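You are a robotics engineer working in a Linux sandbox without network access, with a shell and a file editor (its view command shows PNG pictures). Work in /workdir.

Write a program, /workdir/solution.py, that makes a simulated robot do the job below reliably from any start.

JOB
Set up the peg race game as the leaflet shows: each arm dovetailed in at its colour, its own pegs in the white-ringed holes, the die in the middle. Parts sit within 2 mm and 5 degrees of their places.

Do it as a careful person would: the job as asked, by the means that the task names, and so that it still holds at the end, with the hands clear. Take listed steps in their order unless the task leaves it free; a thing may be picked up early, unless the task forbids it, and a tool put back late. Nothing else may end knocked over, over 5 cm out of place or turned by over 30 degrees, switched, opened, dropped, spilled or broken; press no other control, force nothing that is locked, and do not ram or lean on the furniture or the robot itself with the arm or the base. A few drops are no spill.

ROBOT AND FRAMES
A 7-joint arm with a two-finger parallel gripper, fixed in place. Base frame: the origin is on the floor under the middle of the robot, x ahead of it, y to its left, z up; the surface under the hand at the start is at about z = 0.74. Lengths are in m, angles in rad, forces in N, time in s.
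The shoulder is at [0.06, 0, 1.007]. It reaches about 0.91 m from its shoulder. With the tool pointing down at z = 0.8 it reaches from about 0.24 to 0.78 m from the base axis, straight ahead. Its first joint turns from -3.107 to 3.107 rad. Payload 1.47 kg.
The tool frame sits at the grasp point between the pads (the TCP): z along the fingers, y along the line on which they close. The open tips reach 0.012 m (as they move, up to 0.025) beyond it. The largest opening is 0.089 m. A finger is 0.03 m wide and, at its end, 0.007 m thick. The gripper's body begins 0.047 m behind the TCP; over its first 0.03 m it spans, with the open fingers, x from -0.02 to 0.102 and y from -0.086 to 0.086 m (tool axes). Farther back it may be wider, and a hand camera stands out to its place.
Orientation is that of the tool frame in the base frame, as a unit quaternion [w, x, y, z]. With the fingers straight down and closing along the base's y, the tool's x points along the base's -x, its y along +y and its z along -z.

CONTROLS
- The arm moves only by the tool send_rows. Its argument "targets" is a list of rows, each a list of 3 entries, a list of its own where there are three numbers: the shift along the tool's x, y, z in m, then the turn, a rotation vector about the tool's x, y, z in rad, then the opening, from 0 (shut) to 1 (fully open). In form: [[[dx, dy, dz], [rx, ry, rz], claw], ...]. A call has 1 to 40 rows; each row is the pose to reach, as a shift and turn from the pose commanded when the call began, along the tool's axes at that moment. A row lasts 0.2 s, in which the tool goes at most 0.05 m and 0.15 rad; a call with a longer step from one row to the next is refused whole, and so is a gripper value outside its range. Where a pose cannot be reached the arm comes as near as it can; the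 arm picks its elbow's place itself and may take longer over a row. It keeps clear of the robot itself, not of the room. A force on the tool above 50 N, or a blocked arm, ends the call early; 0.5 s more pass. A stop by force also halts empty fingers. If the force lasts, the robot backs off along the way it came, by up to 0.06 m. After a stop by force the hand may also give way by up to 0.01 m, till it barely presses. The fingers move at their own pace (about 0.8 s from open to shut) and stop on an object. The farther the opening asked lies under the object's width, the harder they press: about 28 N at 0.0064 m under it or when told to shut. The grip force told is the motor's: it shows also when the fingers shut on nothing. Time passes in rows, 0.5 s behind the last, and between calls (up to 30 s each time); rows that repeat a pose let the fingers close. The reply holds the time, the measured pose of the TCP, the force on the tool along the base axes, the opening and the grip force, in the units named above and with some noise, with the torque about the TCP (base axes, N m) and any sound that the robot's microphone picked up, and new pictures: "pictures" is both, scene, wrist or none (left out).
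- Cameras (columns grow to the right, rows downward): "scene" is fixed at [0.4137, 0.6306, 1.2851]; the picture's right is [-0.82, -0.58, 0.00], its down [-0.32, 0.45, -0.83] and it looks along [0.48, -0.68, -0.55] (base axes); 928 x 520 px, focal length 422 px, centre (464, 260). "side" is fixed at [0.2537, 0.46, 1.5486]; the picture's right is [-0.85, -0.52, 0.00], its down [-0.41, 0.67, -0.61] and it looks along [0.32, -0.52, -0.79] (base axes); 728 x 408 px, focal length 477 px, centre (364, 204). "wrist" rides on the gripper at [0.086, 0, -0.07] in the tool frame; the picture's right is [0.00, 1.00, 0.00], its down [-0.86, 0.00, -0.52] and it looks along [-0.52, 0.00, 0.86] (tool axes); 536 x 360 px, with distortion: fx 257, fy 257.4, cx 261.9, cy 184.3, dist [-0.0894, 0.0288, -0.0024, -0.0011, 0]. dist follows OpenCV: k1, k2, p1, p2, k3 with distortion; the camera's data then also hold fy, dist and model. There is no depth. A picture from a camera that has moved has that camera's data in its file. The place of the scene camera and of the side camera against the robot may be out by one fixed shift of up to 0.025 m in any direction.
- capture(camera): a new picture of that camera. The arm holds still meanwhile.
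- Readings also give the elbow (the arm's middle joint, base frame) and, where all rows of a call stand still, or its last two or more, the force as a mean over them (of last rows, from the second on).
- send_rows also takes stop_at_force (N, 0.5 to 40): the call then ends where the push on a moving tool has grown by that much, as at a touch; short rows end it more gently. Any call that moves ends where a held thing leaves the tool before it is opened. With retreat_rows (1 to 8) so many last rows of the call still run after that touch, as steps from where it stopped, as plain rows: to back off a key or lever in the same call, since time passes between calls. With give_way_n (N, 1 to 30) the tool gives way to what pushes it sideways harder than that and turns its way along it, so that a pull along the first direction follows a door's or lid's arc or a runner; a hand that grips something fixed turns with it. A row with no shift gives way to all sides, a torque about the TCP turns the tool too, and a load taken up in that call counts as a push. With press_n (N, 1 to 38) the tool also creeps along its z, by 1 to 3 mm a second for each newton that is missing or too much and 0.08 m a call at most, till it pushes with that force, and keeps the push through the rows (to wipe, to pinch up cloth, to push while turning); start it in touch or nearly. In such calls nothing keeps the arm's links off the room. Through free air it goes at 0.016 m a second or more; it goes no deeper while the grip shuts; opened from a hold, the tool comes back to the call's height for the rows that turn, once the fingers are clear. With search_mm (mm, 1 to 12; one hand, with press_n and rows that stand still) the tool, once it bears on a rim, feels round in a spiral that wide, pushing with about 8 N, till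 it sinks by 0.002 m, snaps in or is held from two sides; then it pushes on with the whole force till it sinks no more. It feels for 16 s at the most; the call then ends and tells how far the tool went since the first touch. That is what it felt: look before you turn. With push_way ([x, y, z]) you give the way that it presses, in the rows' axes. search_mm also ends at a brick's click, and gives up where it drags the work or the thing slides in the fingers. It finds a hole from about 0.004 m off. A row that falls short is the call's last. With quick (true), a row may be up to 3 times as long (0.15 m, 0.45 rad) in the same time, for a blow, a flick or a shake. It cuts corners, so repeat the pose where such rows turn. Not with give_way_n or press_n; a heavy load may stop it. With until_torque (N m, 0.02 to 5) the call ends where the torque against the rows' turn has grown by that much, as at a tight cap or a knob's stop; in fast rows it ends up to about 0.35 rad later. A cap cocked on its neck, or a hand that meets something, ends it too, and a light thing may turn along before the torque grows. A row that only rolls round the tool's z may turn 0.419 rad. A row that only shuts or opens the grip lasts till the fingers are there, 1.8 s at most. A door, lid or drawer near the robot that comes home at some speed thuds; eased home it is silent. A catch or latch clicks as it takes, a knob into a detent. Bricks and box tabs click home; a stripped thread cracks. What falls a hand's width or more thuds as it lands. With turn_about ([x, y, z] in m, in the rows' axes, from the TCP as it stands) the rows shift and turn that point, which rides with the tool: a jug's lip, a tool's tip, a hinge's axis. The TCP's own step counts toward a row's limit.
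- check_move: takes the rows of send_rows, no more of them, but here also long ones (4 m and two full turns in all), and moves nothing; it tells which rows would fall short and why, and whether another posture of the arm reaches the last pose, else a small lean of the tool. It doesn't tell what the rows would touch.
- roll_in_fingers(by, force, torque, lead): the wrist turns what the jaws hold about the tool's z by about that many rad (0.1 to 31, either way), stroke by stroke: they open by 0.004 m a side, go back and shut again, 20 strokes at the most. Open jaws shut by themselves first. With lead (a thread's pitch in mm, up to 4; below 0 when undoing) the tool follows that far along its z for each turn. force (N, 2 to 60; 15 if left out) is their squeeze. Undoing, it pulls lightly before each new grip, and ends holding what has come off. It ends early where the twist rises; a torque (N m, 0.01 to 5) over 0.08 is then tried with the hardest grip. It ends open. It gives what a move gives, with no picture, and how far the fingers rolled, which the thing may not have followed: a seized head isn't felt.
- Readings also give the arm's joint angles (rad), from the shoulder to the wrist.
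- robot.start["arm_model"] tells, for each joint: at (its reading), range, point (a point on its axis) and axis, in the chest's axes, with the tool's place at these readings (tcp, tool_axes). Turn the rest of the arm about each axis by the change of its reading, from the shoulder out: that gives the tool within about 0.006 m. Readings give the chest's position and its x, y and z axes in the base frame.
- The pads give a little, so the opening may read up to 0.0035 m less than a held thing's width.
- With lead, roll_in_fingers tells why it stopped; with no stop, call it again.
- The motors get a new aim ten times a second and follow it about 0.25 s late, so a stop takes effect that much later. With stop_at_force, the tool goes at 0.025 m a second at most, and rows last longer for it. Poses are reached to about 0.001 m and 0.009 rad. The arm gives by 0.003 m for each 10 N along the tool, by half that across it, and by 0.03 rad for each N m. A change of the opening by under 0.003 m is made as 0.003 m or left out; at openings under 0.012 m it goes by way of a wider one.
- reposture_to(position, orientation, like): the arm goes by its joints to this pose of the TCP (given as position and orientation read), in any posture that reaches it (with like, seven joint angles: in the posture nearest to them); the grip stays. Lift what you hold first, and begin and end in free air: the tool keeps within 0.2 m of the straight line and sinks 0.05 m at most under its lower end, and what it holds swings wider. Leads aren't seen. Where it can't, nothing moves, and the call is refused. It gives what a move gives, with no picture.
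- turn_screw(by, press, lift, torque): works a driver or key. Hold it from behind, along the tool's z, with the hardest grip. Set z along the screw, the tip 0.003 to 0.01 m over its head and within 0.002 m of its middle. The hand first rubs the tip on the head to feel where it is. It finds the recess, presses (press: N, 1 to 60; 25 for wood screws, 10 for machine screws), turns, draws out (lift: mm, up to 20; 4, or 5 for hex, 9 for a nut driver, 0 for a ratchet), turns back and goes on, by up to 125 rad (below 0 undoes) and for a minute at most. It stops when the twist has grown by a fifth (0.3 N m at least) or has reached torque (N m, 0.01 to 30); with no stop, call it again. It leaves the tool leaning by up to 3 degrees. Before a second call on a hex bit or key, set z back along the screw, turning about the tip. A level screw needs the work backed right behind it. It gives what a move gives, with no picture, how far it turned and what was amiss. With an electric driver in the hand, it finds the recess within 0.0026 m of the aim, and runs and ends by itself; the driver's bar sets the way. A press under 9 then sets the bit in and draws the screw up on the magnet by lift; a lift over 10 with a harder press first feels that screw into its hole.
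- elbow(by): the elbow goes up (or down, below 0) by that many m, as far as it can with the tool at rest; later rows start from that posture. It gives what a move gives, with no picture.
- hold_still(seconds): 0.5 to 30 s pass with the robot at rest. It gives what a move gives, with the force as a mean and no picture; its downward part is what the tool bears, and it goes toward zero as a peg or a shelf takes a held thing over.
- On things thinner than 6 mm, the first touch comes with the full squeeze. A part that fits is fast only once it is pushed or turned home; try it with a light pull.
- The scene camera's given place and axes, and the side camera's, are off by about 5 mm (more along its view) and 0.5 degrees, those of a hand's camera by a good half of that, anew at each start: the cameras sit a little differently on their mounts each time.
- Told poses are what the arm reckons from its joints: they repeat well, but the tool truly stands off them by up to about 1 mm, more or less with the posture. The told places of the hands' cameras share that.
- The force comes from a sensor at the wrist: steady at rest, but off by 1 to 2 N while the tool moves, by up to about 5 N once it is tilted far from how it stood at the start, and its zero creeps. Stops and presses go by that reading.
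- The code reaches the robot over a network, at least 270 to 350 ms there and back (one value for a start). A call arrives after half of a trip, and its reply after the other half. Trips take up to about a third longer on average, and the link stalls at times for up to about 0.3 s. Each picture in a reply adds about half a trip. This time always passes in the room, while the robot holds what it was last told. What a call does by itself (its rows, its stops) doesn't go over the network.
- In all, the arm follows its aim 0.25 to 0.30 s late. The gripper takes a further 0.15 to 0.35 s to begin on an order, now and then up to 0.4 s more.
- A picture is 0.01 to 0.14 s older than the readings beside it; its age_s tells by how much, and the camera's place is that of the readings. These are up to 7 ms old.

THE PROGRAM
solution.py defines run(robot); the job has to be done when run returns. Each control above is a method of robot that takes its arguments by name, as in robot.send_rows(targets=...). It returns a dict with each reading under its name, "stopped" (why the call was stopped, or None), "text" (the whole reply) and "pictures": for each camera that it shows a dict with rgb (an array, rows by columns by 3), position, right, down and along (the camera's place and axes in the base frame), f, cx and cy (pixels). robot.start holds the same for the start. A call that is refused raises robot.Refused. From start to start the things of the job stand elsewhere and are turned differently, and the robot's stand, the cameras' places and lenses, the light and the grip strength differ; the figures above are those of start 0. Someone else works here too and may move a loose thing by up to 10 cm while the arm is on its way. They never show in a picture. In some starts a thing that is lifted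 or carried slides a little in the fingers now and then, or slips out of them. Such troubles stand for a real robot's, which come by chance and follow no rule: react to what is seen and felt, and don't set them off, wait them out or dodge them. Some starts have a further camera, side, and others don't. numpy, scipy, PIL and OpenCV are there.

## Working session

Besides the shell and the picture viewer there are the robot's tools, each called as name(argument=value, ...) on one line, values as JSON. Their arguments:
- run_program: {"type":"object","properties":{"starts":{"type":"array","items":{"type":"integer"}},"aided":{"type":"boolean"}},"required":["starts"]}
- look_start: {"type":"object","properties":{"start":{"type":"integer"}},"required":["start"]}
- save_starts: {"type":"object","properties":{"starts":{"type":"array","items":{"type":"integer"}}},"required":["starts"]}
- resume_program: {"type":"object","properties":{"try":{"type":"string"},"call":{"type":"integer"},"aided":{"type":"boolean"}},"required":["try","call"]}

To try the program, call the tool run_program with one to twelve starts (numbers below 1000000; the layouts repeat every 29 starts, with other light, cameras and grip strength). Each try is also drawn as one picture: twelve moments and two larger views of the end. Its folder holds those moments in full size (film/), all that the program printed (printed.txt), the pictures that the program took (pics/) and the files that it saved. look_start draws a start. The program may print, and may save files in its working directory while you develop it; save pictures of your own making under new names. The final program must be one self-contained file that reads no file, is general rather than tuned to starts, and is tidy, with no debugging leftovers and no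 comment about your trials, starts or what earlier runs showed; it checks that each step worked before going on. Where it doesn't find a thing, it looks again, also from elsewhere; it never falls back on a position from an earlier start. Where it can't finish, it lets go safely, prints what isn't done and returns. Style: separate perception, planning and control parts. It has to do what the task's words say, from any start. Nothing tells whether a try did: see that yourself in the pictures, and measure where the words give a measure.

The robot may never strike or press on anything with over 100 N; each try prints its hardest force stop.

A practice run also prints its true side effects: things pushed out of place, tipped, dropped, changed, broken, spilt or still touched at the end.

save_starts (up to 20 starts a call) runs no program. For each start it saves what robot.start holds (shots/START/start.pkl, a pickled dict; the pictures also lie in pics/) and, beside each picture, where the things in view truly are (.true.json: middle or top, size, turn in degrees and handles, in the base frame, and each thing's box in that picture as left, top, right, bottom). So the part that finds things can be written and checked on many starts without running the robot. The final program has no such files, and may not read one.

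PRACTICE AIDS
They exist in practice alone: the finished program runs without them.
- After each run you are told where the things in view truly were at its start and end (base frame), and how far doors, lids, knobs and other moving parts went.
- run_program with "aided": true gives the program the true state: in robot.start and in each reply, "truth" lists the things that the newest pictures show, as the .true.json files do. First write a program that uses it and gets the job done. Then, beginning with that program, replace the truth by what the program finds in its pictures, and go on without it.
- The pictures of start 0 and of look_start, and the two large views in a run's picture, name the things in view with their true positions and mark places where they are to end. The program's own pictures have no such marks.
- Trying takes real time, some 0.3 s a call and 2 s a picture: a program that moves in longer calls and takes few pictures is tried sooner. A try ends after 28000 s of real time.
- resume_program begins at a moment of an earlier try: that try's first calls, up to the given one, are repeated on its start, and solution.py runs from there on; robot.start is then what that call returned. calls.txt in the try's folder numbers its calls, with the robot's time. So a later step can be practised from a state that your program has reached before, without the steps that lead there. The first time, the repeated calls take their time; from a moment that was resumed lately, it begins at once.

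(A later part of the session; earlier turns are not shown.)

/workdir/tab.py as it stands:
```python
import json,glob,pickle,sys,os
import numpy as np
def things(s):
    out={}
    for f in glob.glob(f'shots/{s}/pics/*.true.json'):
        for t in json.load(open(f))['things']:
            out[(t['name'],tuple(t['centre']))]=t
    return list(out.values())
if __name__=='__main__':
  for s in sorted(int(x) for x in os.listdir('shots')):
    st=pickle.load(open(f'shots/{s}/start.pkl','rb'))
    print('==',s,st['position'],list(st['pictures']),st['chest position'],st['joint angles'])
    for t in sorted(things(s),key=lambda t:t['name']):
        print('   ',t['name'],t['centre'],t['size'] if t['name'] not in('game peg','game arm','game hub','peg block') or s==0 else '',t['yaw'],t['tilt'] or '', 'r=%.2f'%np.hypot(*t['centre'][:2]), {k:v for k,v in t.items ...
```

```bash
cd /workdir; python3 tab.py > tab.txt; sed -n '/^== 14 /,/^== 31 /p' tab.txt | cut -c1-110; grep -c . tab.txt; grep '^==' tab.txt | cut -c1-70
```

```text
== 14 [0.3879, 0.0515, 1.0869] ['scene', 'wrist', 'side'] [0.0, -0.0001, 1.007] [1.354, -0.82, -0.757, 2.122, 
    game arm [0.501, 0.192, 0.749]  -64.0  r=0.54 
    game arm [0.401, -0.247, 0.749]  -65.0  r=0.47 
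    game arm [0.539, -0.197, 0.749]  -52.0  r=0.57 
    game arm [0.544, 0.315, 0.749]  -109.0  r=0.63 
    game die [0.686, -0.38, 0.749] [0.019, 0.019, 0.019] -73.0  r=0.78 
    game hub [0.471, 0.04, 0.749]  -59.0  r=0.47 
    game peg [0.676, 0.356, 0.759]  100.0  r=0.76 
    game peg [0.766, 0.384, 0.759]  -67.0  r=0.86 
    game peg [0.619, 0.205, 0.759]  -31.0  r=0.65 
    game peg [0.683, 0.106, 0.759]  158.0  r=0.69 
    game peg [0.702, -0.137, 0.759]  144.0  r=0.72 
    game peg [0.645, -0.212, 0.764]  -90.0  r=0.68 
    game peg [0.799, -0.196, 0.759]  -37.0  r=0.82 
    game peg [0.703, -0.186, 0.759]  -31.0  r=0.73 
== 15 [0.4036, -0.253, 1.0451] ['scene', 'wrist', 'side'] [0.0001, -0.0, 1.007] [-0.674, -0.178, 0.037, 2.007,
    game arm [0.495, 0.249, 0.749]  118.0  r=0.55 
    game arm [0.484, -0.205, 0.749]  -83.0  r=0.53 
    game arm [0.379, -0.003, 0.749]  96.0  r=0.38 
    game arm [0.45, 0.438, 0.749]  100.0  r=0.63 
    game die [0.59, -0.274, 0.749] [0.019, 0.019, 0.019] -115.0  r=0.65 
    game hub [0.442, 0.121, 0.749]  28.0  r=0.46 
    game peg [0.765, 0.264, 0.759]  -98.0  r=0.81 
    game peg [0.742, 0.38, 0.759]  -151.0  r=0.83 
    game peg [0.696, 0.311, 0.759]  -174.0  r=0.76 
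    game peg [0.86, 0.253, 0.759]  -78.0  r=0.90 
    game peg [0.483, 0.018, 0.759]  -80.0  r=0.48 
    game peg [0.686, -0.011, 0.759]  32.0  r=0.69 
    game peg [0.609, -0.05, 0.759]  -80.0  r=0.61 
    game peg [0.564, -0.119, 0.759]  -106.0  r=0.58 
    peg block [0.645, -0.18, 0.749]  -90.0  r=0.67 
== 16 [0.4799, 0.0326, 1.0652] ['scene', 'wrist', 'side'] [0.0, -0.0, 1.0069] [1.532, -0.625, -1.093, 1.936, -
    game arm [0.509, 0.123, 0.749]  -101.0  r=0.52 
    game arm [0.519, -0.333, 0.749]  -126.0  r=0.62 
    game arm [0.47, -0.14, 0.749]  -81.0  r=0.49 
    game arm [0.545, 0.321, 0.749]  -143.0  r=0.63 
    game die [0.429, -0.452, 0.749] [0.019, 0.019, 0.019] -113.0  r=0.62 
    game hub [0.64, -0.066, 0.749]  -66.0  r=0.64 
    game peg [0.7, 0.265, 0.759]  128.0  r=0.75 
    game peg [0.519, 0.215, 0.759]  77.0  r=0.56 
    game peg [0.716, 0.228, 0.759]  126.0  r=0.75 
    game peg [0.643, 0.069, 0.759]  82.0  r=0.65 
    game peg [0.727, -0.095, 0.759]  -35.0  r=0.73 
    game peg [0.633, -0.256, 0.764]  -89.0  r=0.68 
    game peg [0.786, -0.359, 0.759]  -136.0  r=0.86 
    game peg [0.582, -0.413, 0.759]  -96.0  r=0.71 
    peg block [0.645, 0.21, 0.749]  -90.0  r=0.68 
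== 17 [0.3893, 0.0365, 1.0693] ['scene', 'wrist', 'side'] [0.0, 0.0001, 1.007] [1.311, -0.846, -0.777, 2.176, 
    game arm [0.648, 0.1, 0.749]  75.0  r=0.66 
    game arm [0.464, -0.317, 0.749]  91.0  r=0.56 
    game arm [0.391, -0.135, 0.749]  -164.0  r=0.41 
    game arm [0.383, 0.226, 0.749]  -171.0  r=0.44 
    game die [0.584, -0.406, 0.749] [0.019, 0.019, 0.019] -136.0  r=0.71 
    game hub [0.549, -0.036, 0.749]  -85.0  r=0.55 
    game peg [0.531, 0.355, 0.747]  -88.0 93 r=0.64 
    game peg [0.681, 0.196, 0.759]  -138.0  r=0.71 
    game peg [0.542, 0.186, 0.759]  79.0  r=0.57 
    game peg [0.638, 0.193, 0.759]  101.0  r=0.67 
    game peg [0.59, -0.279, 0.759]  -51.0  r=0.65 
    game peg [0.695, -0.13, 0.759]  -111.0  r=0.71 
    game peg [0.705, -0.322, 0.759]  154.0  r=0.78 
    game peg [0.778, -0.287, 0.759]  -64.0  r=0.83 
== 18 [0.449, 0.1131, 1.0251] ['scene', 'wrist', 'side'] [0.0001, 0.0001, 1.007] [1.677, -0.693, -1.07, 2.093,
    game arm [0.441, 0.162, 0.749]  -62.0  r=0.47 
    game arm [0.454, -0.331, 0.749]  -88.0  r=0.56 
    game arm [0.501, -0.128, 0.749]  -27.0  r=0.52 
    game arm [0.432, 0.332, 0.749]  -81.0  r=0.54 
    game die [0.541, -0.315, 0.749] [0.019, 0.019, 0.019] 150.0  r=0.63 
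    game hub [0.548, 0.009, 0.749]  -49.0  r=0.55 
    game leaflet [0.833, 0.041, 0.873] [0.42, 0.193, 0.265] -89.0  r=0.83 
    game peg [0.54, 0.382, 0.759]  -11.0  r=0.66 
    game peg [0.699, 0.26, 0.759]  -134.0  r=0.75 
    game peg [0.572, 0.264, 0.759]  145.0  r=0.63 
    game peg [0.503, 0.253, 0.759]  -115.0  r=0.56 
    game peg [0.631, -0.159, 0.759]  42.0  r=0.65 
    game peg [0.764, -0.218, 0.759]  -166.0  r=0.79 
    game peg [0.707, -0.275, 0.759]  19.0  r=0.76 
    game peg [0.756, -0.325, 0.759]  -98.0  r=0.82 
    peg block [0.645, 0.26, 0.749]  -90.0  r=0.70 
== 19 [0.2417, -0.3096, 0.9902] ['scene', 'wrist', 'side'] [0.0, 0.0, 1.0069] [-1.026, -0.389, -0.014, 2.358, 
    game arm [0.42, -0.215, 0.749]  -76.0  r=0.47 
    game arm [0.23, -0.537, 0.749]  -130.0  r=0.58 
    game arm [0.498, -0.437, 0.749]  -119.0  r=0.66 
    game arm [0.599, -0.171, 0.749]  27.0  r=0.62 
    game die [0.256, -0.627, 0.749] [0.019, 0.019, 0.019] 25.0  r=0.68 
    game hub [0.643, -0.415, 0.749]  -107.0  r=0.77 
    game peg [0.699, -0.149, 0.759]  93.0  r=0.71 
    game peg [0.748, -0.122, 0.759]  3.0  r=0.76 
    game peg [0.651, -0.283, 0.759]  -36.0  r=0.71 
    game peg [0.788, -0.337, 0.759]  -30.0  r=0.86 
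    game peg [0.505, -0.538, 0.759]  43.0  r=0.74 
    game peg [0.459, -0.514, 0.759]  107.0  r=0.69 
    game peg [0.33, -0.596, 0.759]  126.0  r=0.68 
    game peg [0.466, -0.733, 0.747]  -134.0 93 r=0.87 
== 20 [0.435, 0.2692, 1.0278] ['scene', 'wrist', 'side'] [-0.0001, 0.0, 1.0071] [0.607, -0.058, 0.016, 1.93, 0
    game arm [0.553, 0.335, 0.749]  -143.0  r=0.65 
    game arm [0.528, -0.158, 0.749]  -107.0  r=0.55 
    game arm [0.433, 0.003, 0.749]  -102.0  r=0.43 
    game arm [0.466, 0.454, 0.749]  -103.0  r=0.65 
    game die [0.495, -0.258, 0.749] [0.019, 0.019, 0.019] 8.0  r=0.56 
    game hub [0.502, 0.201, 0.749]  73.0  r=0.54 
    game peg [0.74, 0.284, 0.759]  -26.0  r=0.79 
    game peg [0.577, 0.437, 0.747]  80.0 93 r=0.72 
    game peg [0.704, 0.36, 0.759]  52.0  r=0.79 
    game peg [0.661, 0.305, 0.759]  63.0  r=0.73 
    game peg [0.692, 0.028, 0.759]  156.0  r=0.69 
    game peg [0.714, -0.035, 0.759]  155.0  r=0.71 
    game peg [0.728, 0.0, 0.759]  111.0  r=0.73 
    game peg [0.645, -0.184, 0.764]  -90.0  r=0.67 
    peg block [0.645, 0.41, 0.749]  -90.0  r=0.76 
== 21 [0.2683, -0.2727, 1.0013] ['scene', 'wrist', 'side'] [0.0, -0.0, 1.007] [-0.927, -0.454, 0.007, 2.375, 0
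    game arm [0.373, 0.051, 0.749]  -6.0  r=0.38 
    game arm [0.535, -0.336, 0.749]  -19.0  r=0.63 
    game arm [0.532, -0.185, 0.749]  66.0  r=0.56 
    game arm [0.516, 0.225, 0.749]  21.0  r=0.56 
    game die [0.403, -0.272, 0.749] [0.019, 0.019, 0.019] -122.0  r=0.49 
    game hub [0.632, 0.073, 0.749]  136.0  r=0.64 
    game peg [0.74, 0.195, 0.759]  -87.0  r=0.77 
    game peg [0.588, 0.213, 0.759]  -115.0  r=0.63 
    game peg [0.589, 0.258, 0.759]  -157.0  r=0.64 
    game peg [0.63, 0.201, 0.759]  -42.0  r=0.66 
    game peg [0.661, -0.071, 0.759]  -80.0  r=0.66 
    game peg [0.582, -0.235, 0.747]  90.0 93 r=0.63 
    game peg [0.606, -0.315, 0.759]  -52.0  r=0.68 
    game peg [0.713, -0.316, 0.759]  58.0  r=0.78 
== 22 [0.431, -0.1569, 1.0742] ['scene', 'wrist', 'side'] [-0.0, -0.0002, 1.0072] [-0.759, -0.271, 0.307, 2.0,
    game arm [0.614, 0.145, 0.749]  118.0  r=0.63 
    game arm [0.513, -0.257, 0.749]  86.0  r=0.57 
    game arm [0.619, -0.066, 0.749]  -149.0  r=0.62 
    game arm [0.493, 0.239, 0.749]  -15.0  r=0.55 
    game die [0.655, -0.433, 0.749] [0.019, 0.019, 0.019] 166.0  r=0.79 
    game hub [0.448, 0.012, 0.749]  -117.0  r=0.45 
    game peg [0.691, 0.399, 0.764]  -89.0  r=0.80 
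    game peg [0.793, 0.214, 0.759]  -20.0  r=0.82 
    game peg [0.648, 0.353, 0.759]  -56.0  r=0.74 
    game peg [0.704, 0.126, 0.759]  105.0  r=0.72 
    game peg [0.721, -0.102, 0.759]  -168.0  r=0.73 
    game peg [0.64, -0.161, 0.759]  87.0  r=0.66 
    game peg [0.607, -0.202, 0.759]  -172.0  r=0.64 
    game peg [0.62, -0.353, 0.759]  -139.0  r=0.71 
    peg block [0.695, -0.23, 0.749]  -90.0  r=0.73 
== 23 [0.3997, -0.0082, 1.0377] ['scene', 'wrist', 'side'] [0.0001, 0.0001, 1.007] [1.283, -0.93, -0.867, 2.23
    game arm [0.419, 0.153, 0.749]  -40.0  r=0.45 
    game arm [0.483, -0.162, 0.749]  -114.0  r=0.51 
    game arm [0.628, -0.086, 0.749]  147.0  r=0.63 
    game arm [0.432, 0.288, 0.749]  -82.0  r=0.52 
    game die [0.534, -0.25, 0.749] [0.019, 0.019, 0.019] -66.0  r=0.59 
    game hub [0.588, 0.057, 0.749]  -82.0  r=0.59 
    game peg [0.818, 0.316, 0.759]  -97.0  r=0.88 
    game peg [0.626, 0.16, 0.759]  -48.0  r=0.65 
    game peg [0.67, 0.209, 0.759]  -133.0  r=0.70 
    game peg [0.68, 0.159, 0.759]  -149.0  r=0.70 
    game peg [0.751, -0.214, 0.759]  -69.0  r=0.78 
    game peg [0.735, -0.117, 0.759]  -108.0  r=0.74 
    game peg [0.628, -0.26, 0.764]  -85.0  r=0.68 
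    game peg [0.686, -0.226, 0.759]  -19.0  r=0.72 
    peg block [0.626, -0.242, 0.749]  -85.0  r=0.67 
== 24 [0.3887, 0.046, 1.0829] ['scene', 'wrist', 'side'] [0.0001, -0.0002, 1.0069] [1.34, -0.827, -0.763, 2.13
    game arm [0.444, 0.113, 0.749]  -40.0  r=0.46 
    game arm [0.577, -0.177, 0.749]  59.0  r=0.60 
    game arm [0.427, -0.003, 0.749]  -94.0  r=0.43 
    game arm [0.509, 0.37, 0.749]  147.0  r=0.63 
    game die [0.506, -0.283, 0.749] [0.019, 0.019, 0.019] 10.0  r=0.58 
    game hub [0.632, 0.089, 0.749]  -40.0  r=0.64 
    game peg [0.5, 0.457, 0.759]  56.0  r=0.68 
    game peg [0.777, 0.373, 0.759]  79.0  r=0.86 
    game peg [0.595, 0.385, 0.759]  169.0  r=0.71 
    game peg [0.592, 0.345, 0.759]  -12.0  r=0.69 
    game peg [0.643, -0.183, 0.747]  86.0 93 r=0.67 
    game peg [0.688, -0.026, 0.759]  109.0  r=0.69 
    game peg [0.718, -0.218, 0.764]  -86.0  r=0.75 
    game peg [0.72, -0.254, 0.764]  -86.0  r=0.76 
== 25 [0.3917, 0.0002, 1.0465] ['scene', 'wrist', 'side'] [-0.0002, -0.0001, 1.007] [0.944, -0.707, -0.684, 2.
    game arm [0.514, 0.135, 0.749]  -53.0  r=0.53 
    game arm [0.552, -0.346, 0.749]  23.0  r=0.65 
    game arm [0.336, -0.045, 0.749]  92.0  r=0.34 
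    game arm [0.443, 0.274, 0.749]  -17.0  r=0.52 
    game die [0.336, -0.375, 0.749] [0.019, 0.019, 0.019] -114.0  r=0.50 
    game hub [0.533, -0.002, 0.749]  -145.0  r=0.53 
    game peg [0.571, 0.414, 0.759]  -149.0  r=0.71 
    game peg [0.571, 0.256, 0.759]  118.0  r=0.63 
    game peg [0.665, 0.203, 0.764]  -79.0  r=0.70 
    game peg [0.678, 0.072, 0.759]  -59.0  r=0.68 
    game peg [0.646, -0.008, 0.759]  -113.0  r=0.65 
    game peg [0.676, -0.272, 0.764]  -63.0  r=0.73 
    game peg [0.561, -0.179, 0.759]  -135.0  r=0.59 
    game peg [0.709, -0.336, 0.764]  -63.0  r=0.78 
== 26 [0.3436, -0.3215, 1.0139] ['scene', 'wrist', 'side'] [-0.0001, 0.0001, 1.0071] [-0.827, -0.164, -0.019, 
    game arm [0.49, -0.172, 0.749]  60.0  r=0.52 
    game arm [0.097, -0.61, 0.749]  124.0  r=0.62 
    game arm [0.196, -0.401, 0.749]  99.0  r=0.45 
    game arm [0.645, -0.12, 0.749]  156.0  r=0.66 
    game die [0.025, -0.545, 0.749] [0.019, 0.019, 0.019] -66.0  r=0.55 
    game hub [0.405, -0.495, 0.749]  -121.0  r=0.64 
    game peg [0.603, -0.233, 0.759]  -60.0  r=0.65 
    game peg [0.557, -0.297, 0.747]  -150.0 93 r=0.63 
    game peg [0.696, -0.355, 0.759]  -70.0  r=0.78 
    game peg [0.576, -0.47, 0.759]  138.0  r=0.74 
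    game peg [0.402, -0.651, 0.759]  -14.0  r=0.77 
    game peg [0.23, -0.563, 0.759]  12.0  r=0.61 
    game peg [0.344, -0.736, 0.759]  135.0  r=0.81 
    game peg [0.127, -0.696, 0.759]  21.0  r=0.71 
    peg block [0.592, -0.362, 0.749]  -137.0  r=0.69 
== 27 [0.4587, -0.2316, 1.0625] ['scene', 'wrist', 'side'] [-0.0, -0.0, 1.007] [-0.529, -0.063, 0.003, 1.838, 
    game arm [0.463, 0.13, 0.749]  145.0  r=0.48 
    game arm [0.53, -0.337, 0.749]  5.0  r=0.63 
    game arm [0.469, -0.171, 0.749]  -141.0  r=0.50 
    game arm [0.455, 0.274, 0.749]  129.0  r=0.53 
    game die [0.439, -0.358, 0.749] [0.019, 0.019, 0.019] 168.0  r=0.57 
    game hub [0.553, -0.027, 0.749]  -149.0  r=0.55 
    game peg [0.665, 0.193, 0.764]  -67.0  r=0.69 
    game peg [0.554, 0.159, 0.759]  -104.0  r=0.58 
    game peg [0.693, 0.127, 0.764]  -67.0  r=0.70 
    game peg [0.608, 0.159, 0.759]  68.0  r=0.63 
    game peg [0.628, -0.183, 0.759]  154.0  r=0.65 
    game peg [0.581, -0.264, 0.747]  -93.0 93 r=0.64 
    game peg [0.593, -0.398, 0.759]  74.0  r=0.71 
    game peg [0.572, -0.177, 0.759]  -115.0  r=0.60 
    peg block [0.643, -0.286, 0.749]  -90.0  r=0.70 
== 28 [0.4274, -0.1769, 1.0135] ['scene', 'wrist', 'side'] [0.0001, 0.0, 1.0071] [-0.665, -0.237, 0.197, 2.15,
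    game arm [0.548, 0.257, 0.749]  5.0  r=0.61 
    game arm [0.357, -0.163, 0.749]  -101.0  r=0.39 
    game arm [0.463, -0.01, 0.749]  103.0  r=0.46 
    game arm [0.458, 0.373, 0.749]  168.0  r=0.59 
    game die [0.334, -0.289, 0.749] [0.019, 0.019, 0.019] 67.0  r=0.44 
    game hub [0.62, 0.035, 0.749]  82.0  r=0.62 
    game peg [0.701, 0.336, 0.759]  -150.0  r=0.78 
    game peg [0.713, 0.416, 0.759]  -87.0  r=0.83 
    game peg [0.592, 0.422, 0.759]  -92.0  r=0.73 
    game peg [0.724, 0.124, 0.759]  -167.0  r=0.73 
    game peg [0.575, -0.075, 0.759]  -104.0  r=0.58 
    game peg [0.697, -0.078, 0.759]  138.0  r=0.70 
    game peg [0.658, -0.054, 0.759]  18.0  r=0.66 
    game peg [0.504, -0.184, 0.759]  22.0  r=0.54 
    peg block [0.645, -0.18, 0.749]  -90.0  r=0.67 
== 29 [0.4464, 0.2614, 1.0398] ['scene', 'wrist', 'side'] [-0.0001, 0.0001, 1.0068] [0.592, -0.044, 0.002, 1.8
    game arm [0.415, 0.087, 0.749]  -76.0  r=0.42 
    game arm [0.525, -0.364, 0.749]  123.0  r=0.64 
    game arm [0.528, -0.178, 0.749]  -43.0  r=0.56 
    game arm [0.433, 0.221, 0.749]  -112.0  r=0.49 
    game die [0.642, -0.455, 0.749] [0.019, 0.019, 0.019] 57.0  r=0.79 
    game hub [0.527, -0.041, 0.749]  -29.0  r=0.53 
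    game peg [0.543, 0.271, 0.759]  71.0  r=0.61 
    game peg [0.626, 0.319, 0.759]  120.0  r=0.70 
    game peg [0.65, 0.116, 0.764]  -112.0  r=0.66 
    game peg [0.774, 0.203, 0.759]  -136.0  r=0.80 
    game peg [0.657, -0.212, 0.759]  -166.0  r=0.69 
    game peg [0.631, -0.107, 0.759]  139.0  r=0.64 
    game peg [0.632, -0.344, 0.764]  -94.0  r=0.72 
    game peg [0.629, -0.38, 0.764]  -94.0  r=0.73 
    peg block [0.656, 0.132, 0.749]  -112.0  r=0.67 
    rusty bearing [0.485, 0.55, 0.747] [0.042, 0.04, 0.014] -90.0  r=0.73 
== 30 [0.3902, 0.0264, 1.0609] ['scene', 'wrist', 'side'] [0.0001, -0.0001, 1.0071] [1.288, -0.862, -0.791, 2.
    game arm [0.415, 0.184, 0.749]  -93.0  r=0.45 
    game arm [0.502, -0.239, 0.749]  165.0  r=0.56 
    game arm [0.596, 0.013, 0.749]  68.0  r=0.60 
    game arm [0.508, 0.446, 0.749]  -179.0  r=0.68 
    game die [0.591, -0.368, 0.749] [0.019, 0.019, 0.019] -134.0  r=0.70 
    game hub [0.558, 0.155, 0.749]  -107.0  r=0.58 
    game peg [0.632, 0.507, 0.759]  -83.0  r=0.81 
    game peg [0.617, 0.466, 0.759]  -41.0  r=0.77 
    game peg [0.668, 0.236, 0.759]  149.0  r=0.71 
    game peg [0.86, 0.228, 0.759]  133.0  r=0.89 
    game peg [0.567, -0.183, 0.759]  16.0  r=0.60 
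    game peg [0.564, -0.132, 0.747]  89.0 93 r=0.58 
    game peg [0.73, -0.095, 0.759]  -21.0  r=0.74 
    game peg [0.564, -0.239, 0.759]  -5.0  r=0.61 
    peg block [0.634, -0.148, 0.749]  -84.0  r=0.65 
== 31 [0.3213, -0.356, 0.9894] ['scene', 'wrist', 'side'] [-0.0, -0.0001, 1.0068] [-0.901, -0.106, -0.037, 2.0
635
== 0 [0.4179, -0.2957, 1.0564] ['scene', 'wrist', 'side'] [-0.0, -0.0,
== 1 [0.3638, 0.1464, 0.9929] ['scene', 'wrist', 'side'] [-0.0, -0.0, 
== 2 [0.3016, -0.3558, 0.9905] ['scene', 'wrist', 'side'] [-0.0, 0.000
== 3 [0.3683, -0.1403, 1.0885] ['scene', 'wrist', 'side'] [0.0001, -0.
== 4 [0.3937, 0.1555, 1.0077] ['scene', 'wrist', 'side'] [-0.0, -0.000
== 5 [0.1744, -0.4001, 1.0698] ['scene', 'wrist', 'side'] [0.0, -0.0, 
== 6 [0.4359, 0.1122, 0.9986] ['scene', 'wrist', 'side'] [0.0, 0.0001,
== 7 [0.4676, 0.0361, 1.0421] ['scene', 'wrist', 'side'] [-0.0001, 0.0
== 8 [0.3827, -0.0834, 1.089] ['scene', 'wrist', 'side'] [0.0001, -0.0
== 9 [0.3724, -0.118, 1.0854] ['scene', 'wrist', 'side'] [0.0001, -0.0
== 10 [0.4576, -0.0694, 1.082] ['scene', 'wrist', 'side'] [0.0001, 0.0
== 11 [0.4279, 0.3192, 1.0006] ['scene', 'wrist', 'side'] [0.0001, -0.
== 12 [0.4541, -0.2808, 1.0071] ['scene', 'wrist', 'side'] [-0.0001, 0
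== 13 [0.4257, -0.3222, 1.022] ['scene', 'wrist', 'side'] [-0.0002, 0.
== 14 [0.3879, 0.0515, 1.0869] ['scene', 'wrist', 'side'] [0.0, -0.000
== 15 [0.4036, -0.253, 1.0451] ['scene', 'wrist', 'side'] [0.0001, -0.
== 16 [0.4799, 0.0326, 1.0652] ['scene', 'wrist', 'side'] [0.0, -0.0, 
== 17 [0.3893, 0.0365, 1.0693] ['scene', 'wrist', 'side'] [0.0, 0.0001
== 18 [0.449, 0.1131, 1.0251] ['scene', 'wrist', 'side'] [0.0001, 0.00
== 19 [0.2417, -0.3096, 0.9902] ['scene', 'wrist', 'side'] [0.0, 0.0, 
== 20 [0.435, 0.2692, 1.0278] ['scene', 'wrist', 'side'] [-0.0001, 0.0
== 21 [0.2683, -0.2727, 1.0013] ['scene', 'wrist', 'side'] [0.0, -0.0,
== 22 [0.431, -0.1569, 1.0742] ['scene', 'wrist', 'side'] [-0.0, -0.00
== 23 [0.3997, -0.0082, 1.0377] ['scene', 'wrist', 'side'] [0.0001, 0.
== 24 [0.3887, 0.046, 1.0829] ['scene', 'wrist', 'side'] [0.0001, -0.0
== 25 [0.3917, 0.0002, 1.0465] ['scene', 'wrist', 'side'] [-0.0002, -0
== 26 [0.3436, -0.3215, 1.0139] ['scene', 'wrist', 'side'] [-0.0001, 0
== 27 [0.4587, -0.2316, 1.0625] ['scene', 'wrist', 'side'] [-0.0, -0.0
== 28 [0.4274, -0.1769, 1.0135] ['scene', 'wrist', 'side'] [0.0001, 0.
== 29 [0.4464, 0.2614, 1.0398] ['scene', 'wrist', 'side'] [-0.0001, 0.
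== 30 [0.3902, 0.0264, 1.0609] ['scene', 'wrist', 'side'] [0.0001, -0.
== 31 [0.3213, -0.356, 0.9894] ['scene', 'wrist', 'side'] [-0.0, -0.00
== 32 [0.3247, -0.3106, 1.071] ['scene', 'wrist', 'side'] [-0.0001, -0
== 33 [0.4875, -0.2182, 1.0043] ['scene', 'wrist', 'side'] [-0.0001, 0
== 34 [0.1013, -0.5107, 1.0319] ['scene', 'wrist', 'side'] [0.0001, -0
== 35 [0.3249, -0.3415, 1.0086] ['scene', 'wrist', 'side'] [0.0, 0.000
== 36 [0.3841, 0.2578, 1.0702] ['scene', 'wrist', 'side'] [0.0, -0.0, 
== 37 [0.4388, 0.0237, 0.9848] ['scene', 'wrist', 'side'] [0.0, -0.0, 
== 38 [0.3601, 0.1227, 1.0034] ['scene', 'wrist', 'side'] [0.0001, 0.0
== 39 [0.4171, 0.2863, 1.0565] ['scene', 'wrist', 'side'] [0.0001, -0.
```

```bash
cd /workdir; awk '{print $1,$2}' tab.txt | grep -v == | sort | uniq -c; grep -E 'leaflet' tab.txt; grep -vE 'game |peg block' tab.txt | grep -B1 -v '^==' | cut -c1-120
cat > sheet.py <<'E'
import cv2,sys,numpy as np
def sheet(files,cols,scale,out,labels=None):
    ims=[]
    for i,f in enumerate(files):
        im=cv2.imread(f) if isinstance(f,str) else f
        im=cv2.resize(im,None,fx=scale,fy=scale,interpolation=cv2.INTER_AREA if scale<1 else cv2.INTER_CUBIC)
        if labels: cv2.putText(im,str(labels[i]),(4,18),0,0.6,(0,255,255),2)
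        ims.append(im)
    h=max(i.shape[0] for i in ims); w=max(i.shape[1] for i in ims)
    rows=(len(ims)+cols-1)//cols
    S=np.zeros((rows*h,cols*w,3),np.uint8)
    for i,im in enumerate(ims): S[i//cols*h:i//cols*h+im.shape[0],i%cols*w:i%cols*w+im.shape[1]]=im
    cv2.imwrite(out,S)
E
mkdir -p v; python3 -c "
from sheet import *
sheet([f'shots/{s}/pics/000_side.png' for s in range(12)],3,0.9,'v/side_a.png',list(range(12)))
sheet([f'shots/{s}/pics/000_wrist.png' for s in range(16)],4,0.9,'v/wrist_a.png',list(range(16)))
"
```

```text
    160 game arm
     40 game die
     40 game hub
      3 game leaflet
    320 game peg
     31 peg block
      1 rusty bearing
    game leaflet [0.833, 0.041, 0.873] [0.42, 0.193, 0.265] -89.0  r=0.83 
    game leaflet [0.843, -0.136, 0.873] [0.42, 0.193, 0.265] -86.0  r=0.85 
    game leaflet [0.832, -0.027, 0.873] [0.42, 0.193, 0.265] -94.0  r=0.83 
== 29 [0.4464, 0.2614, 1.0398] ['scene', 'wrist', 'side'] [-0.0001, 0.0001, 1.0068] [0.592, -0.044, 0.002, 1.88, 0.0, 1.
    rusty bearing [0.485, 0.55, 0.747] [0.042, 0.04, 0.014] -90.0  r=0.73 
```

View /workdir/v/side_a.png

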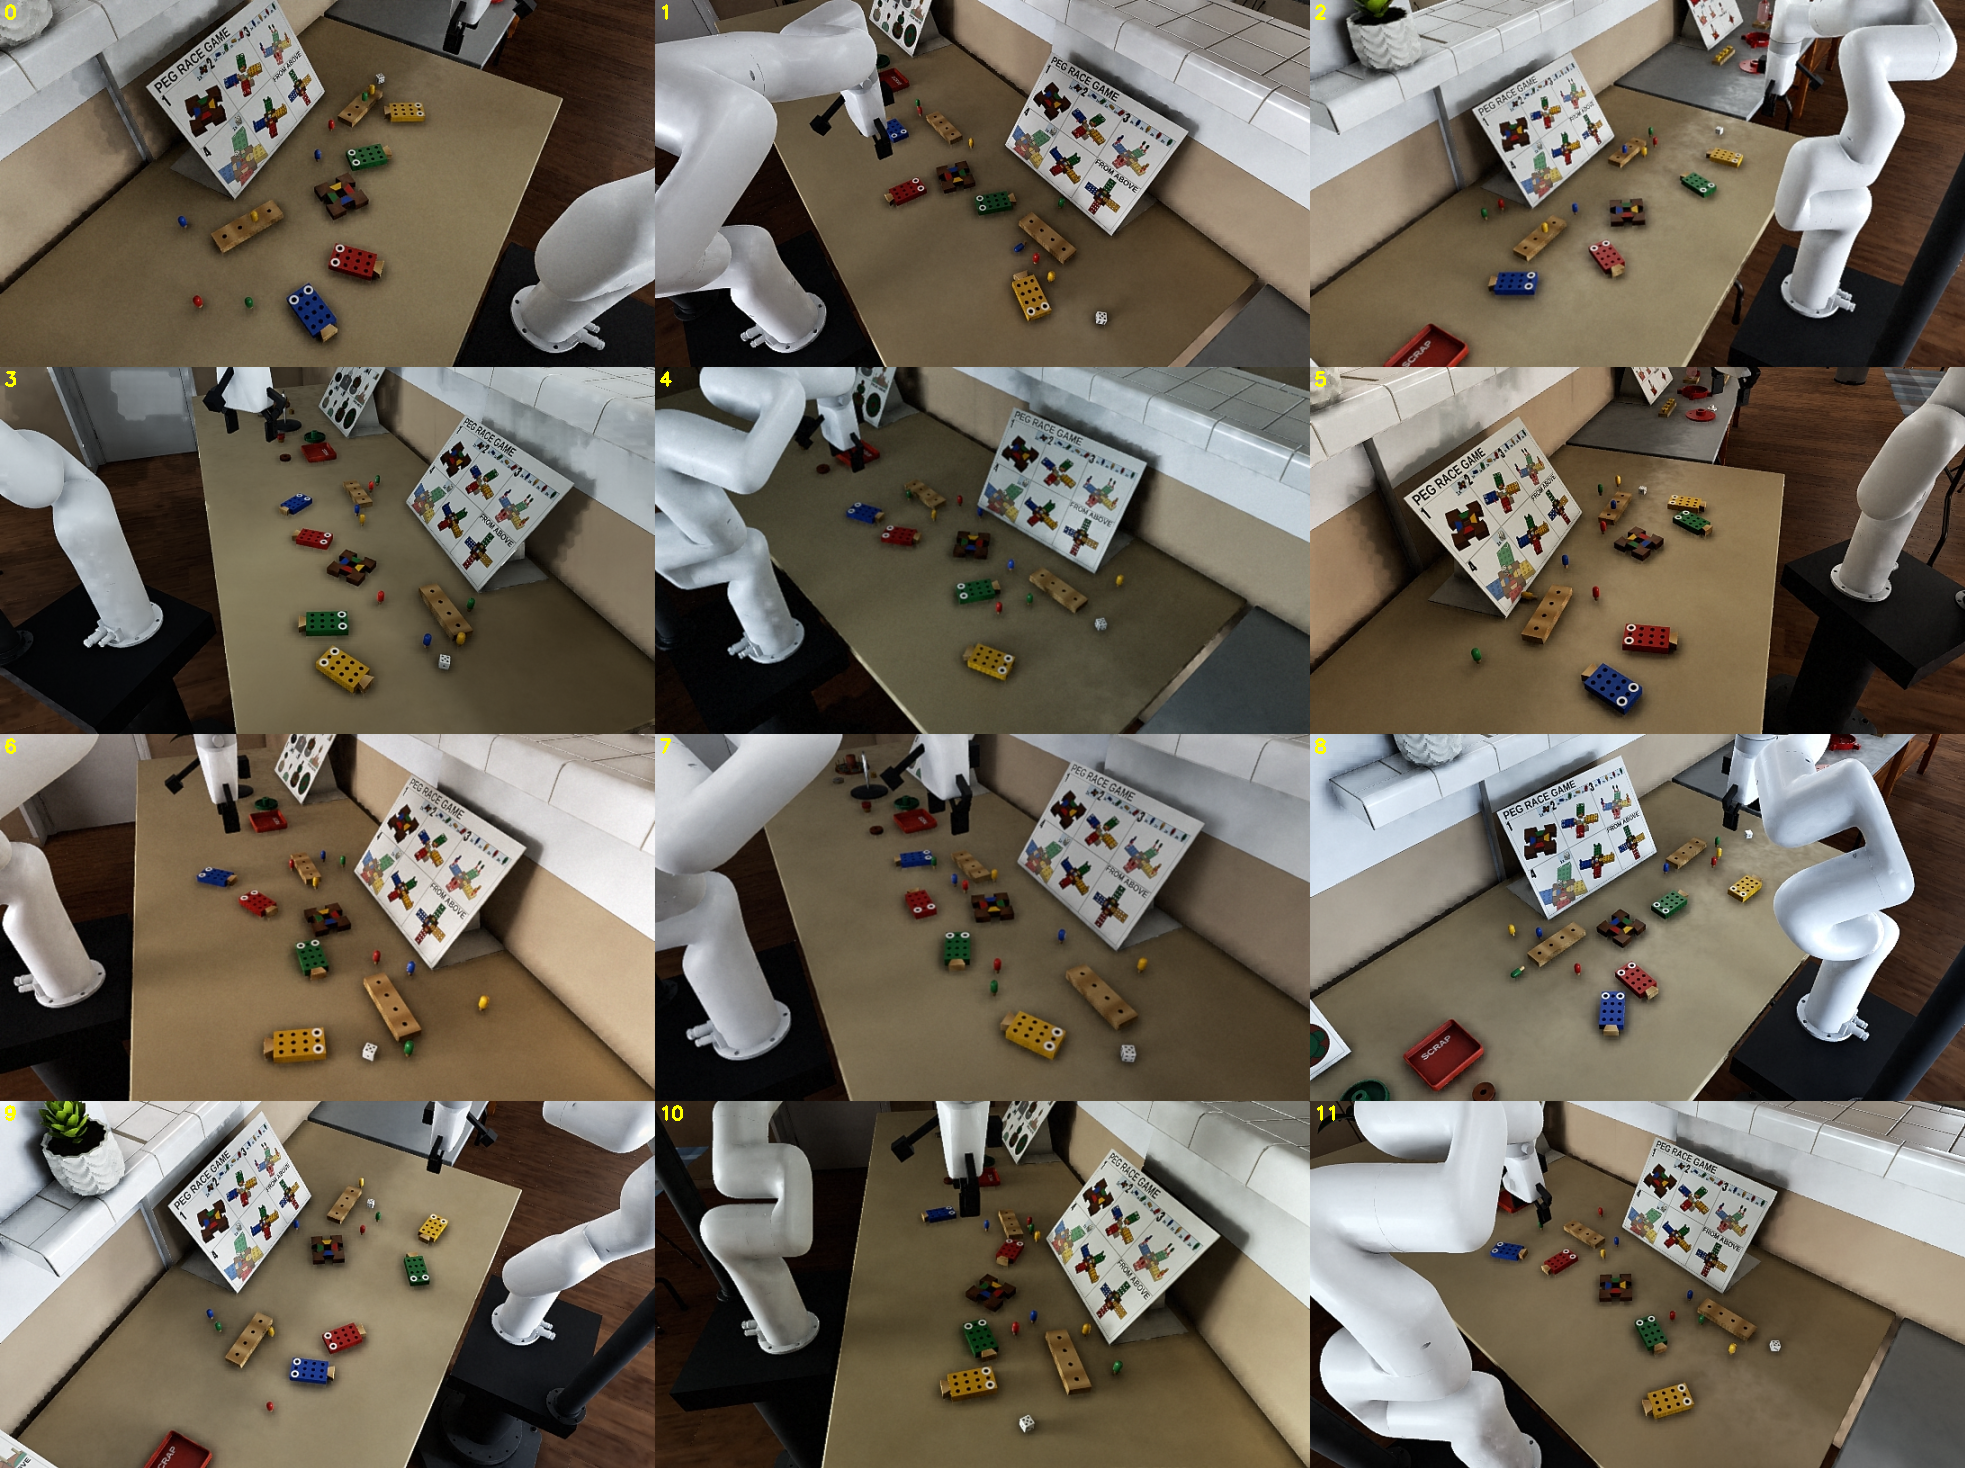

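View /workdir/v/wrist_a.png

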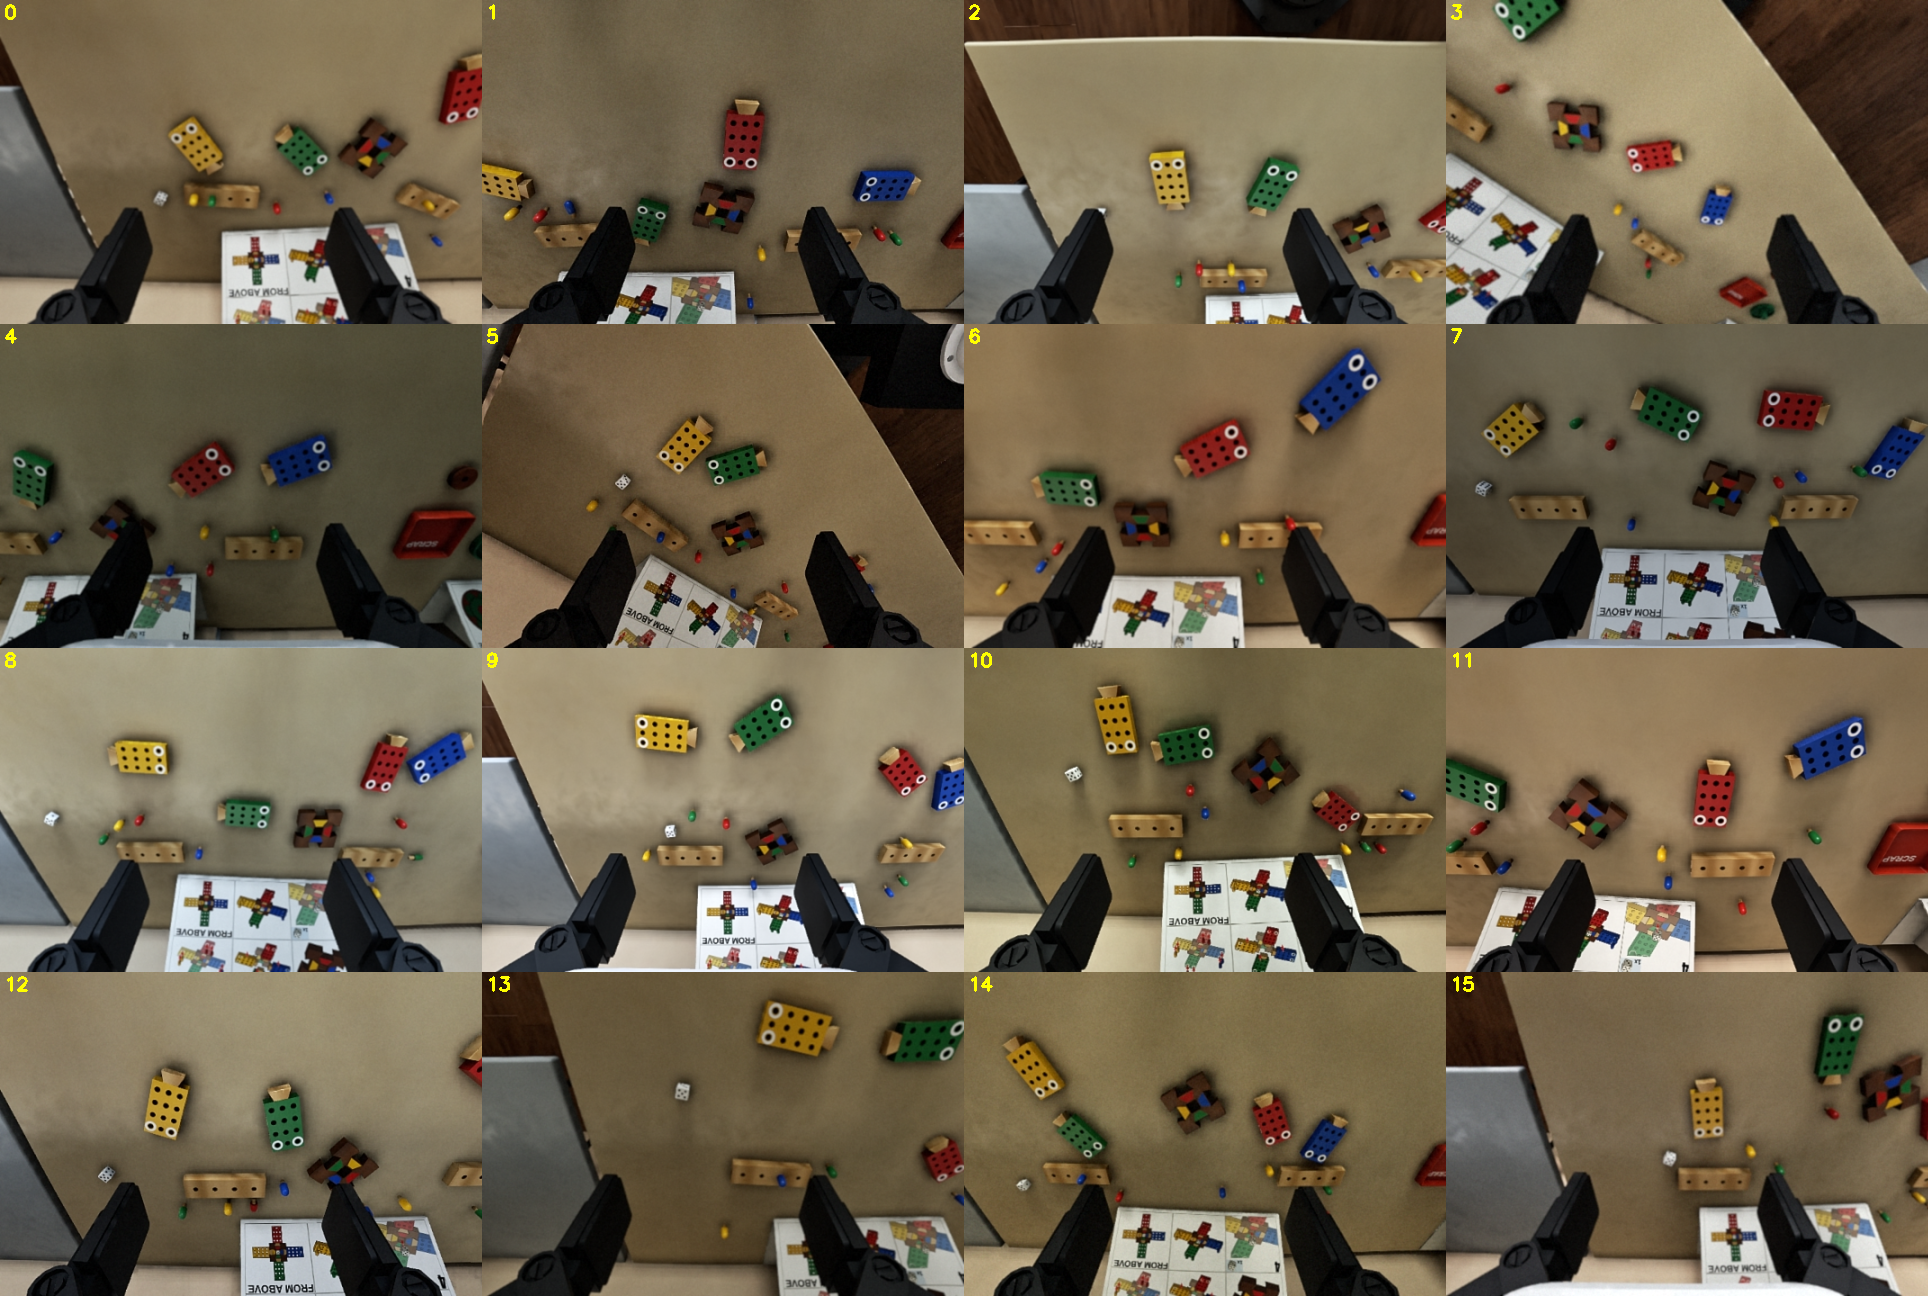

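```bash
cd /workdir; cat > base.py <<'E'
import numpy as np, cv2, pickle, time
from scipy.spatial.transform import Rotation as Rot

def quat_R(q): return Rot.from_quat([q[1],q[2],q[3],q[0]]).as_matrix()
def R_quat(R):
    q=Rot.from_matrix(R).as_quat(); return [float(q[3]),float(q[0]),float(q[1]),float(q[2])]
def Rz(a): return Rot.from_rotvec([0,0,a]).as_matrix()
def down(yaw,tilt=0.0):
    # yaw: heading that the hand camera looks to; tilt>0 leans the fingers to that heading
    return Rz(yaw)@Rot.from_rotvec([0,-tilt,0]).as_matrix()@np.diag([-1.,1,-1])
class Arm:
    def __init__(s,robot):
        s.r=robot; s.last=robot.start
        s.p=np.array(robot.start['position'],float); s.R=quat_R(robot.start['orientation']); s.g=min(1,robot.start['opening']/0.0887)
        s.log=[]
    def rows(s,p,R,g=None,step=0.04,turn=0.14,hold=1):
        g=s.g if g is None else g
        d=s.R.T@(np.array(p)-s.p); w=Rot.from_matrix(s.R.T@R).as_rotvec()
        n=max(1,int(np.ceil(max(np.linalg.norm(d)/step,np.linalg.norm(w)/turn))))
        return [[(d*min(1,k/n)).tolist(),(w*min(1,k/n)).tolist(),g] for k in range(1,n+1+hold)]
    def go(s,p,R=None,g=None,step=0.04,turn=0.14,hold=1,**kw):
        R=s.R if R is None else R
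        r=s.r.send_rows(targets=s.rows(p,R,g,step,turn,hold),**kw)
        s.last=r
        if g is not None: s.g=g
        if r['stopped']:
            print('STOPPED',r['text'])
            s.p=np.array(r['position']); s.R=quat_R(r['orientation'])
        else:
            s.p=np.array(p,float); s.R=R
        if r.get('pictures'): s.log.append(r)
        return r
    def save(s,name='log.pkl'):
        pickle.dump([s.r.start]+s.log,open(name,'wb'))
E
cat > exp1.py <<'E'
def run(robot):
    a=Arm(robot)
    print([ (t['name'],t['centre']) for t in robot.start.get('truth',[])])
    def show(r): print(r['text'].replace('\n',' | ')); print('   cmd',a.p.round(4))
    for p,R in [([0.5,-0.1,1.0],down(0)),([0.58,-0.05,0.98],down(0,0.6)),([0.66,-0.15,0.93],down(0,0.6)),([0.66,0.0,0.93],down(0,0.6)),([0.66,-0.15,0.86],down(0,0.5)),([0.66,0.0,0.86],down(0,0.5)),
                ([0.527,-0.041,0.84],down(0)),([0.54,-0.041,0.80],down(0)),([0.56,-0.041,0.83],down(0,-0.5)),([0.527,-0.041,0.82],down(1.57)),([0.415,0.087,0.82],down(1.57)),([0.44,0.087,0.81],down(0,-0.5)),([0.53,0.271,0.80],down(0)),([0.51,0.271,0.79],down(0,0.6))]:
        show(a.go(p,R,pictures='wrist'))
    for g in (0.6,0.3,0.15,0):
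        show(a.go([0.45,0.2,0.85],down(0),g=g,hold=5,pictures='wrist'))
    a.save()
E
cat base.py exp1.py > solution.py
```

```text
(no output)
```

run_program(starts=[0], aided=true)

```text
start 0: the program ran to its end; ended at 45 s after 18 calls; force stops 0; side effects: none; picture: runs/004_start0/film.png
truly, at the start (base frame, m): game hub middle [0.527, -0.041, 0.749], turned -29.0 degrees; game arm middle [0.415, 0.087, 0.749], turned -76.0 degrees; game arm middle [0.525, -0.364, 0.749], turned 123.0 degrees; game arm middle [0.528, -0.178, 0.749], turned -43.0 degrees; game arm middle [0.433, 0.221, 0.749], turned -112.0 degrees; game peg middle [0.543, 0.271, 0.759], turned 71.0 degrees; game peg middle [0.626, 0.319, 0.759], turned 120.0 degrees; game peg middle [0.65, 0.116, 0.764], turned -112.0 degrees; game peg middle [0.774, 0.203, 0.759], turned -136.0 degrees; game peg middle [0.657, -0.212, 0.759], turned -166.0 degrees; game peg middle [0.631, -0.107, 0.759], turned 139.0 degrees; game peg middle [0.632, -0.344, 0.764], turned -94.0 degrees; game peg middle [0.629, -0.38, 0.764], turned -94.0 degrees; game die middle [0.642, -0.455, 0.749], turned 57.0 degrees; peg block middle [0.633, -0.326, 0.749], turned -94.0 degrees
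truly, at the end (base frame, m): game hub middle [0.527, -0.041, 0.749], turned -29.0 degrees; game arm middle [0.415, 0.087, 0.749], turned -76.0 degrees; game arm middle [0.525, -0.364, 0.749], turned 123.0 degrees; game arm middle [0.528, -0.178, 0.749], turned -43.0 degrees; game arm middle [0.433, 0.221, 0.749], turned -112.0 degrees; game peg middle [0.543, 0.271, 0.759], turned 71.0 degrees; game peg middle [0.626, 0.319, 0.759], turned 120.0 degrees; game peg middle [0.65, 0.116, 0.764], turned -112.0 degrees; game peg middle [0.774, 0.203, 0.759], turned -136.0 degrees; game peg middle [0.657, -0.212, 0.759], turned -166.0 degrees; game peg middle [0.631, -0.107, 0.759], turned 139.0 degrees; game peg middle [0.632, -0.344, 0.764], turned -94.0 degrees; game peg middle [0.629, -0.38, 0.764], turned -94.0 degrees; game die middle [0.642, -0.455, 0.749], turned 57.0 degrees; peg block middle [0.656, 0.132, 0.749], turned -112.0 degrees; scrap tray middle [0.615, 0.55, 0.751], turned -90.0 degrees
706, 0.7903] | orientation: [0.297, -0.001, 0.955, -0.001] | contact_force: [-0.4, 0.3, -0.9] | moment: [-0.03, -0.11, -0.02] | opening: 0.0887 | finger_force: 0.1 | joint angles: [1.864, 0.93, -1.091, 2.255, 1.508, 0.251, 2.808] | elbow: [0.032, 0.252, 1.1629] | joints allow a turn about the tool's z of: [0.175, -6.283] | chest position: [-0.0, -0.0, 1.0068] | chest axes: [[1.0, 0.0, 0.0], [0.0, 1.0, 0.0], [0.0, 0.0, 1.0]]
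   cmd [0.51  0.271 0.79 ]
t: 36.0 | position: [0.4498, 0.1999, 0.8504] | orientation: [0.001, -0.002, 1.0, 0.0] | contact_force: [0.2, 0.0, -0.1] | mean force: [-0.1, -0.11, 0.05] | moment: [0.0, 0.02, -0.01] | opening: 0.0529 | finger_force: 0.0 | joint angles: [1.894, 0.682, -1.515, 2.267, 0.833, 1.016, 3.011] | elbow: [0.051, 0.1941, 1.2329] | joints allow a turn about the tool's z of: [0.175, -6.283] | chest position: [-0.0, -0.0, 1.0068] | chest axes: [[1.0, 0.0, 0.0], [0.0, 1.0, 0.0], [0.0, 0.0, 1.0]]
   cmd [0.45 0.2  0.85]
t: 38.8 | position: [0.4498, 0.1998, 0.8503] | orientation: [0.001, -0.002, 1.0, 0.0] | contact_force: [0.2, 0.1, -0.1] | mean force: [0.18, 0.02, -0.07] | moment: [-0.01, 0.02, -0.01] | opening: 0.0269 | finger_force: 0.1 | joint angles: [1.894, 0.682, -1.515, 2.267, 0.833, 1.016, 3.011] | elbow: [0.051, 0.1941, 1.2329] | joints allow a turn about the tool's z of: [0.175, -6.283] | chest position: [-0.0, -0.0, 1.0068] | chest axes: [[1.0, 0.0, 0.0], [0.0, 1.0, 0.0], [0.0, 0.0, 1.0]]
   cmd [0.45 0.2  0.85]
t: 41.6 | position: [0.4498, 0.1998, 0.8503] | orientation: [0.001, -0.002, 1.0, 0.0] | contact_force: [0.2, 0.1, 0.0] | mean force: [0.19, 0.04, -0.11] | moment: [-0.01, 0.02, -0.01] | opening: 0.0128 | finger_force: 0.1 | joint angles: [1.894, 0.682, -1.515, 2.267, 0.833, 1.016, 3.011] | elbow: [0.051, 0.1941, 1.2329] | joints allow a turn about the tool's z of: [0.175, -6.283] | chest position: [-0.0, -0.0, 1.0068] | chest axes: [[1.0, 0.0, 0.0], [0.0, 1.0, 0.0], [0.0, 0.0, 1.0]]
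   cmd [0.45 0.2  0.85]
t: 44.2 | position: [0.4498, 0.1998, 0.8503] | orientation: [0.001, -0.002, 1.0, 0.0] | contact_force: [0.1, -0.1, 0.0] | mean force: [0.19, 0.04, -0.09] | moment: [0.01, 0.0, -0.01] | opening: 0.0 | finger_force: 22.9 | joint angles: [1.894, 0.682, -1.515, 2.267, 0.833, 1.016, 3.011] | elbow: [0.051, 0.1941, 1.2329] | joints allow a turn about the tool's z of: [0.175, -6.283] | chest position: [-0.0, -0.0, 1.0068] | chest axes: [[1.0, 0.0, 0.0], [0.0, 1.0, 0.0], [0.0, 0.0, 1.0]]
   cmd [0.45 0.2  0.85]
```

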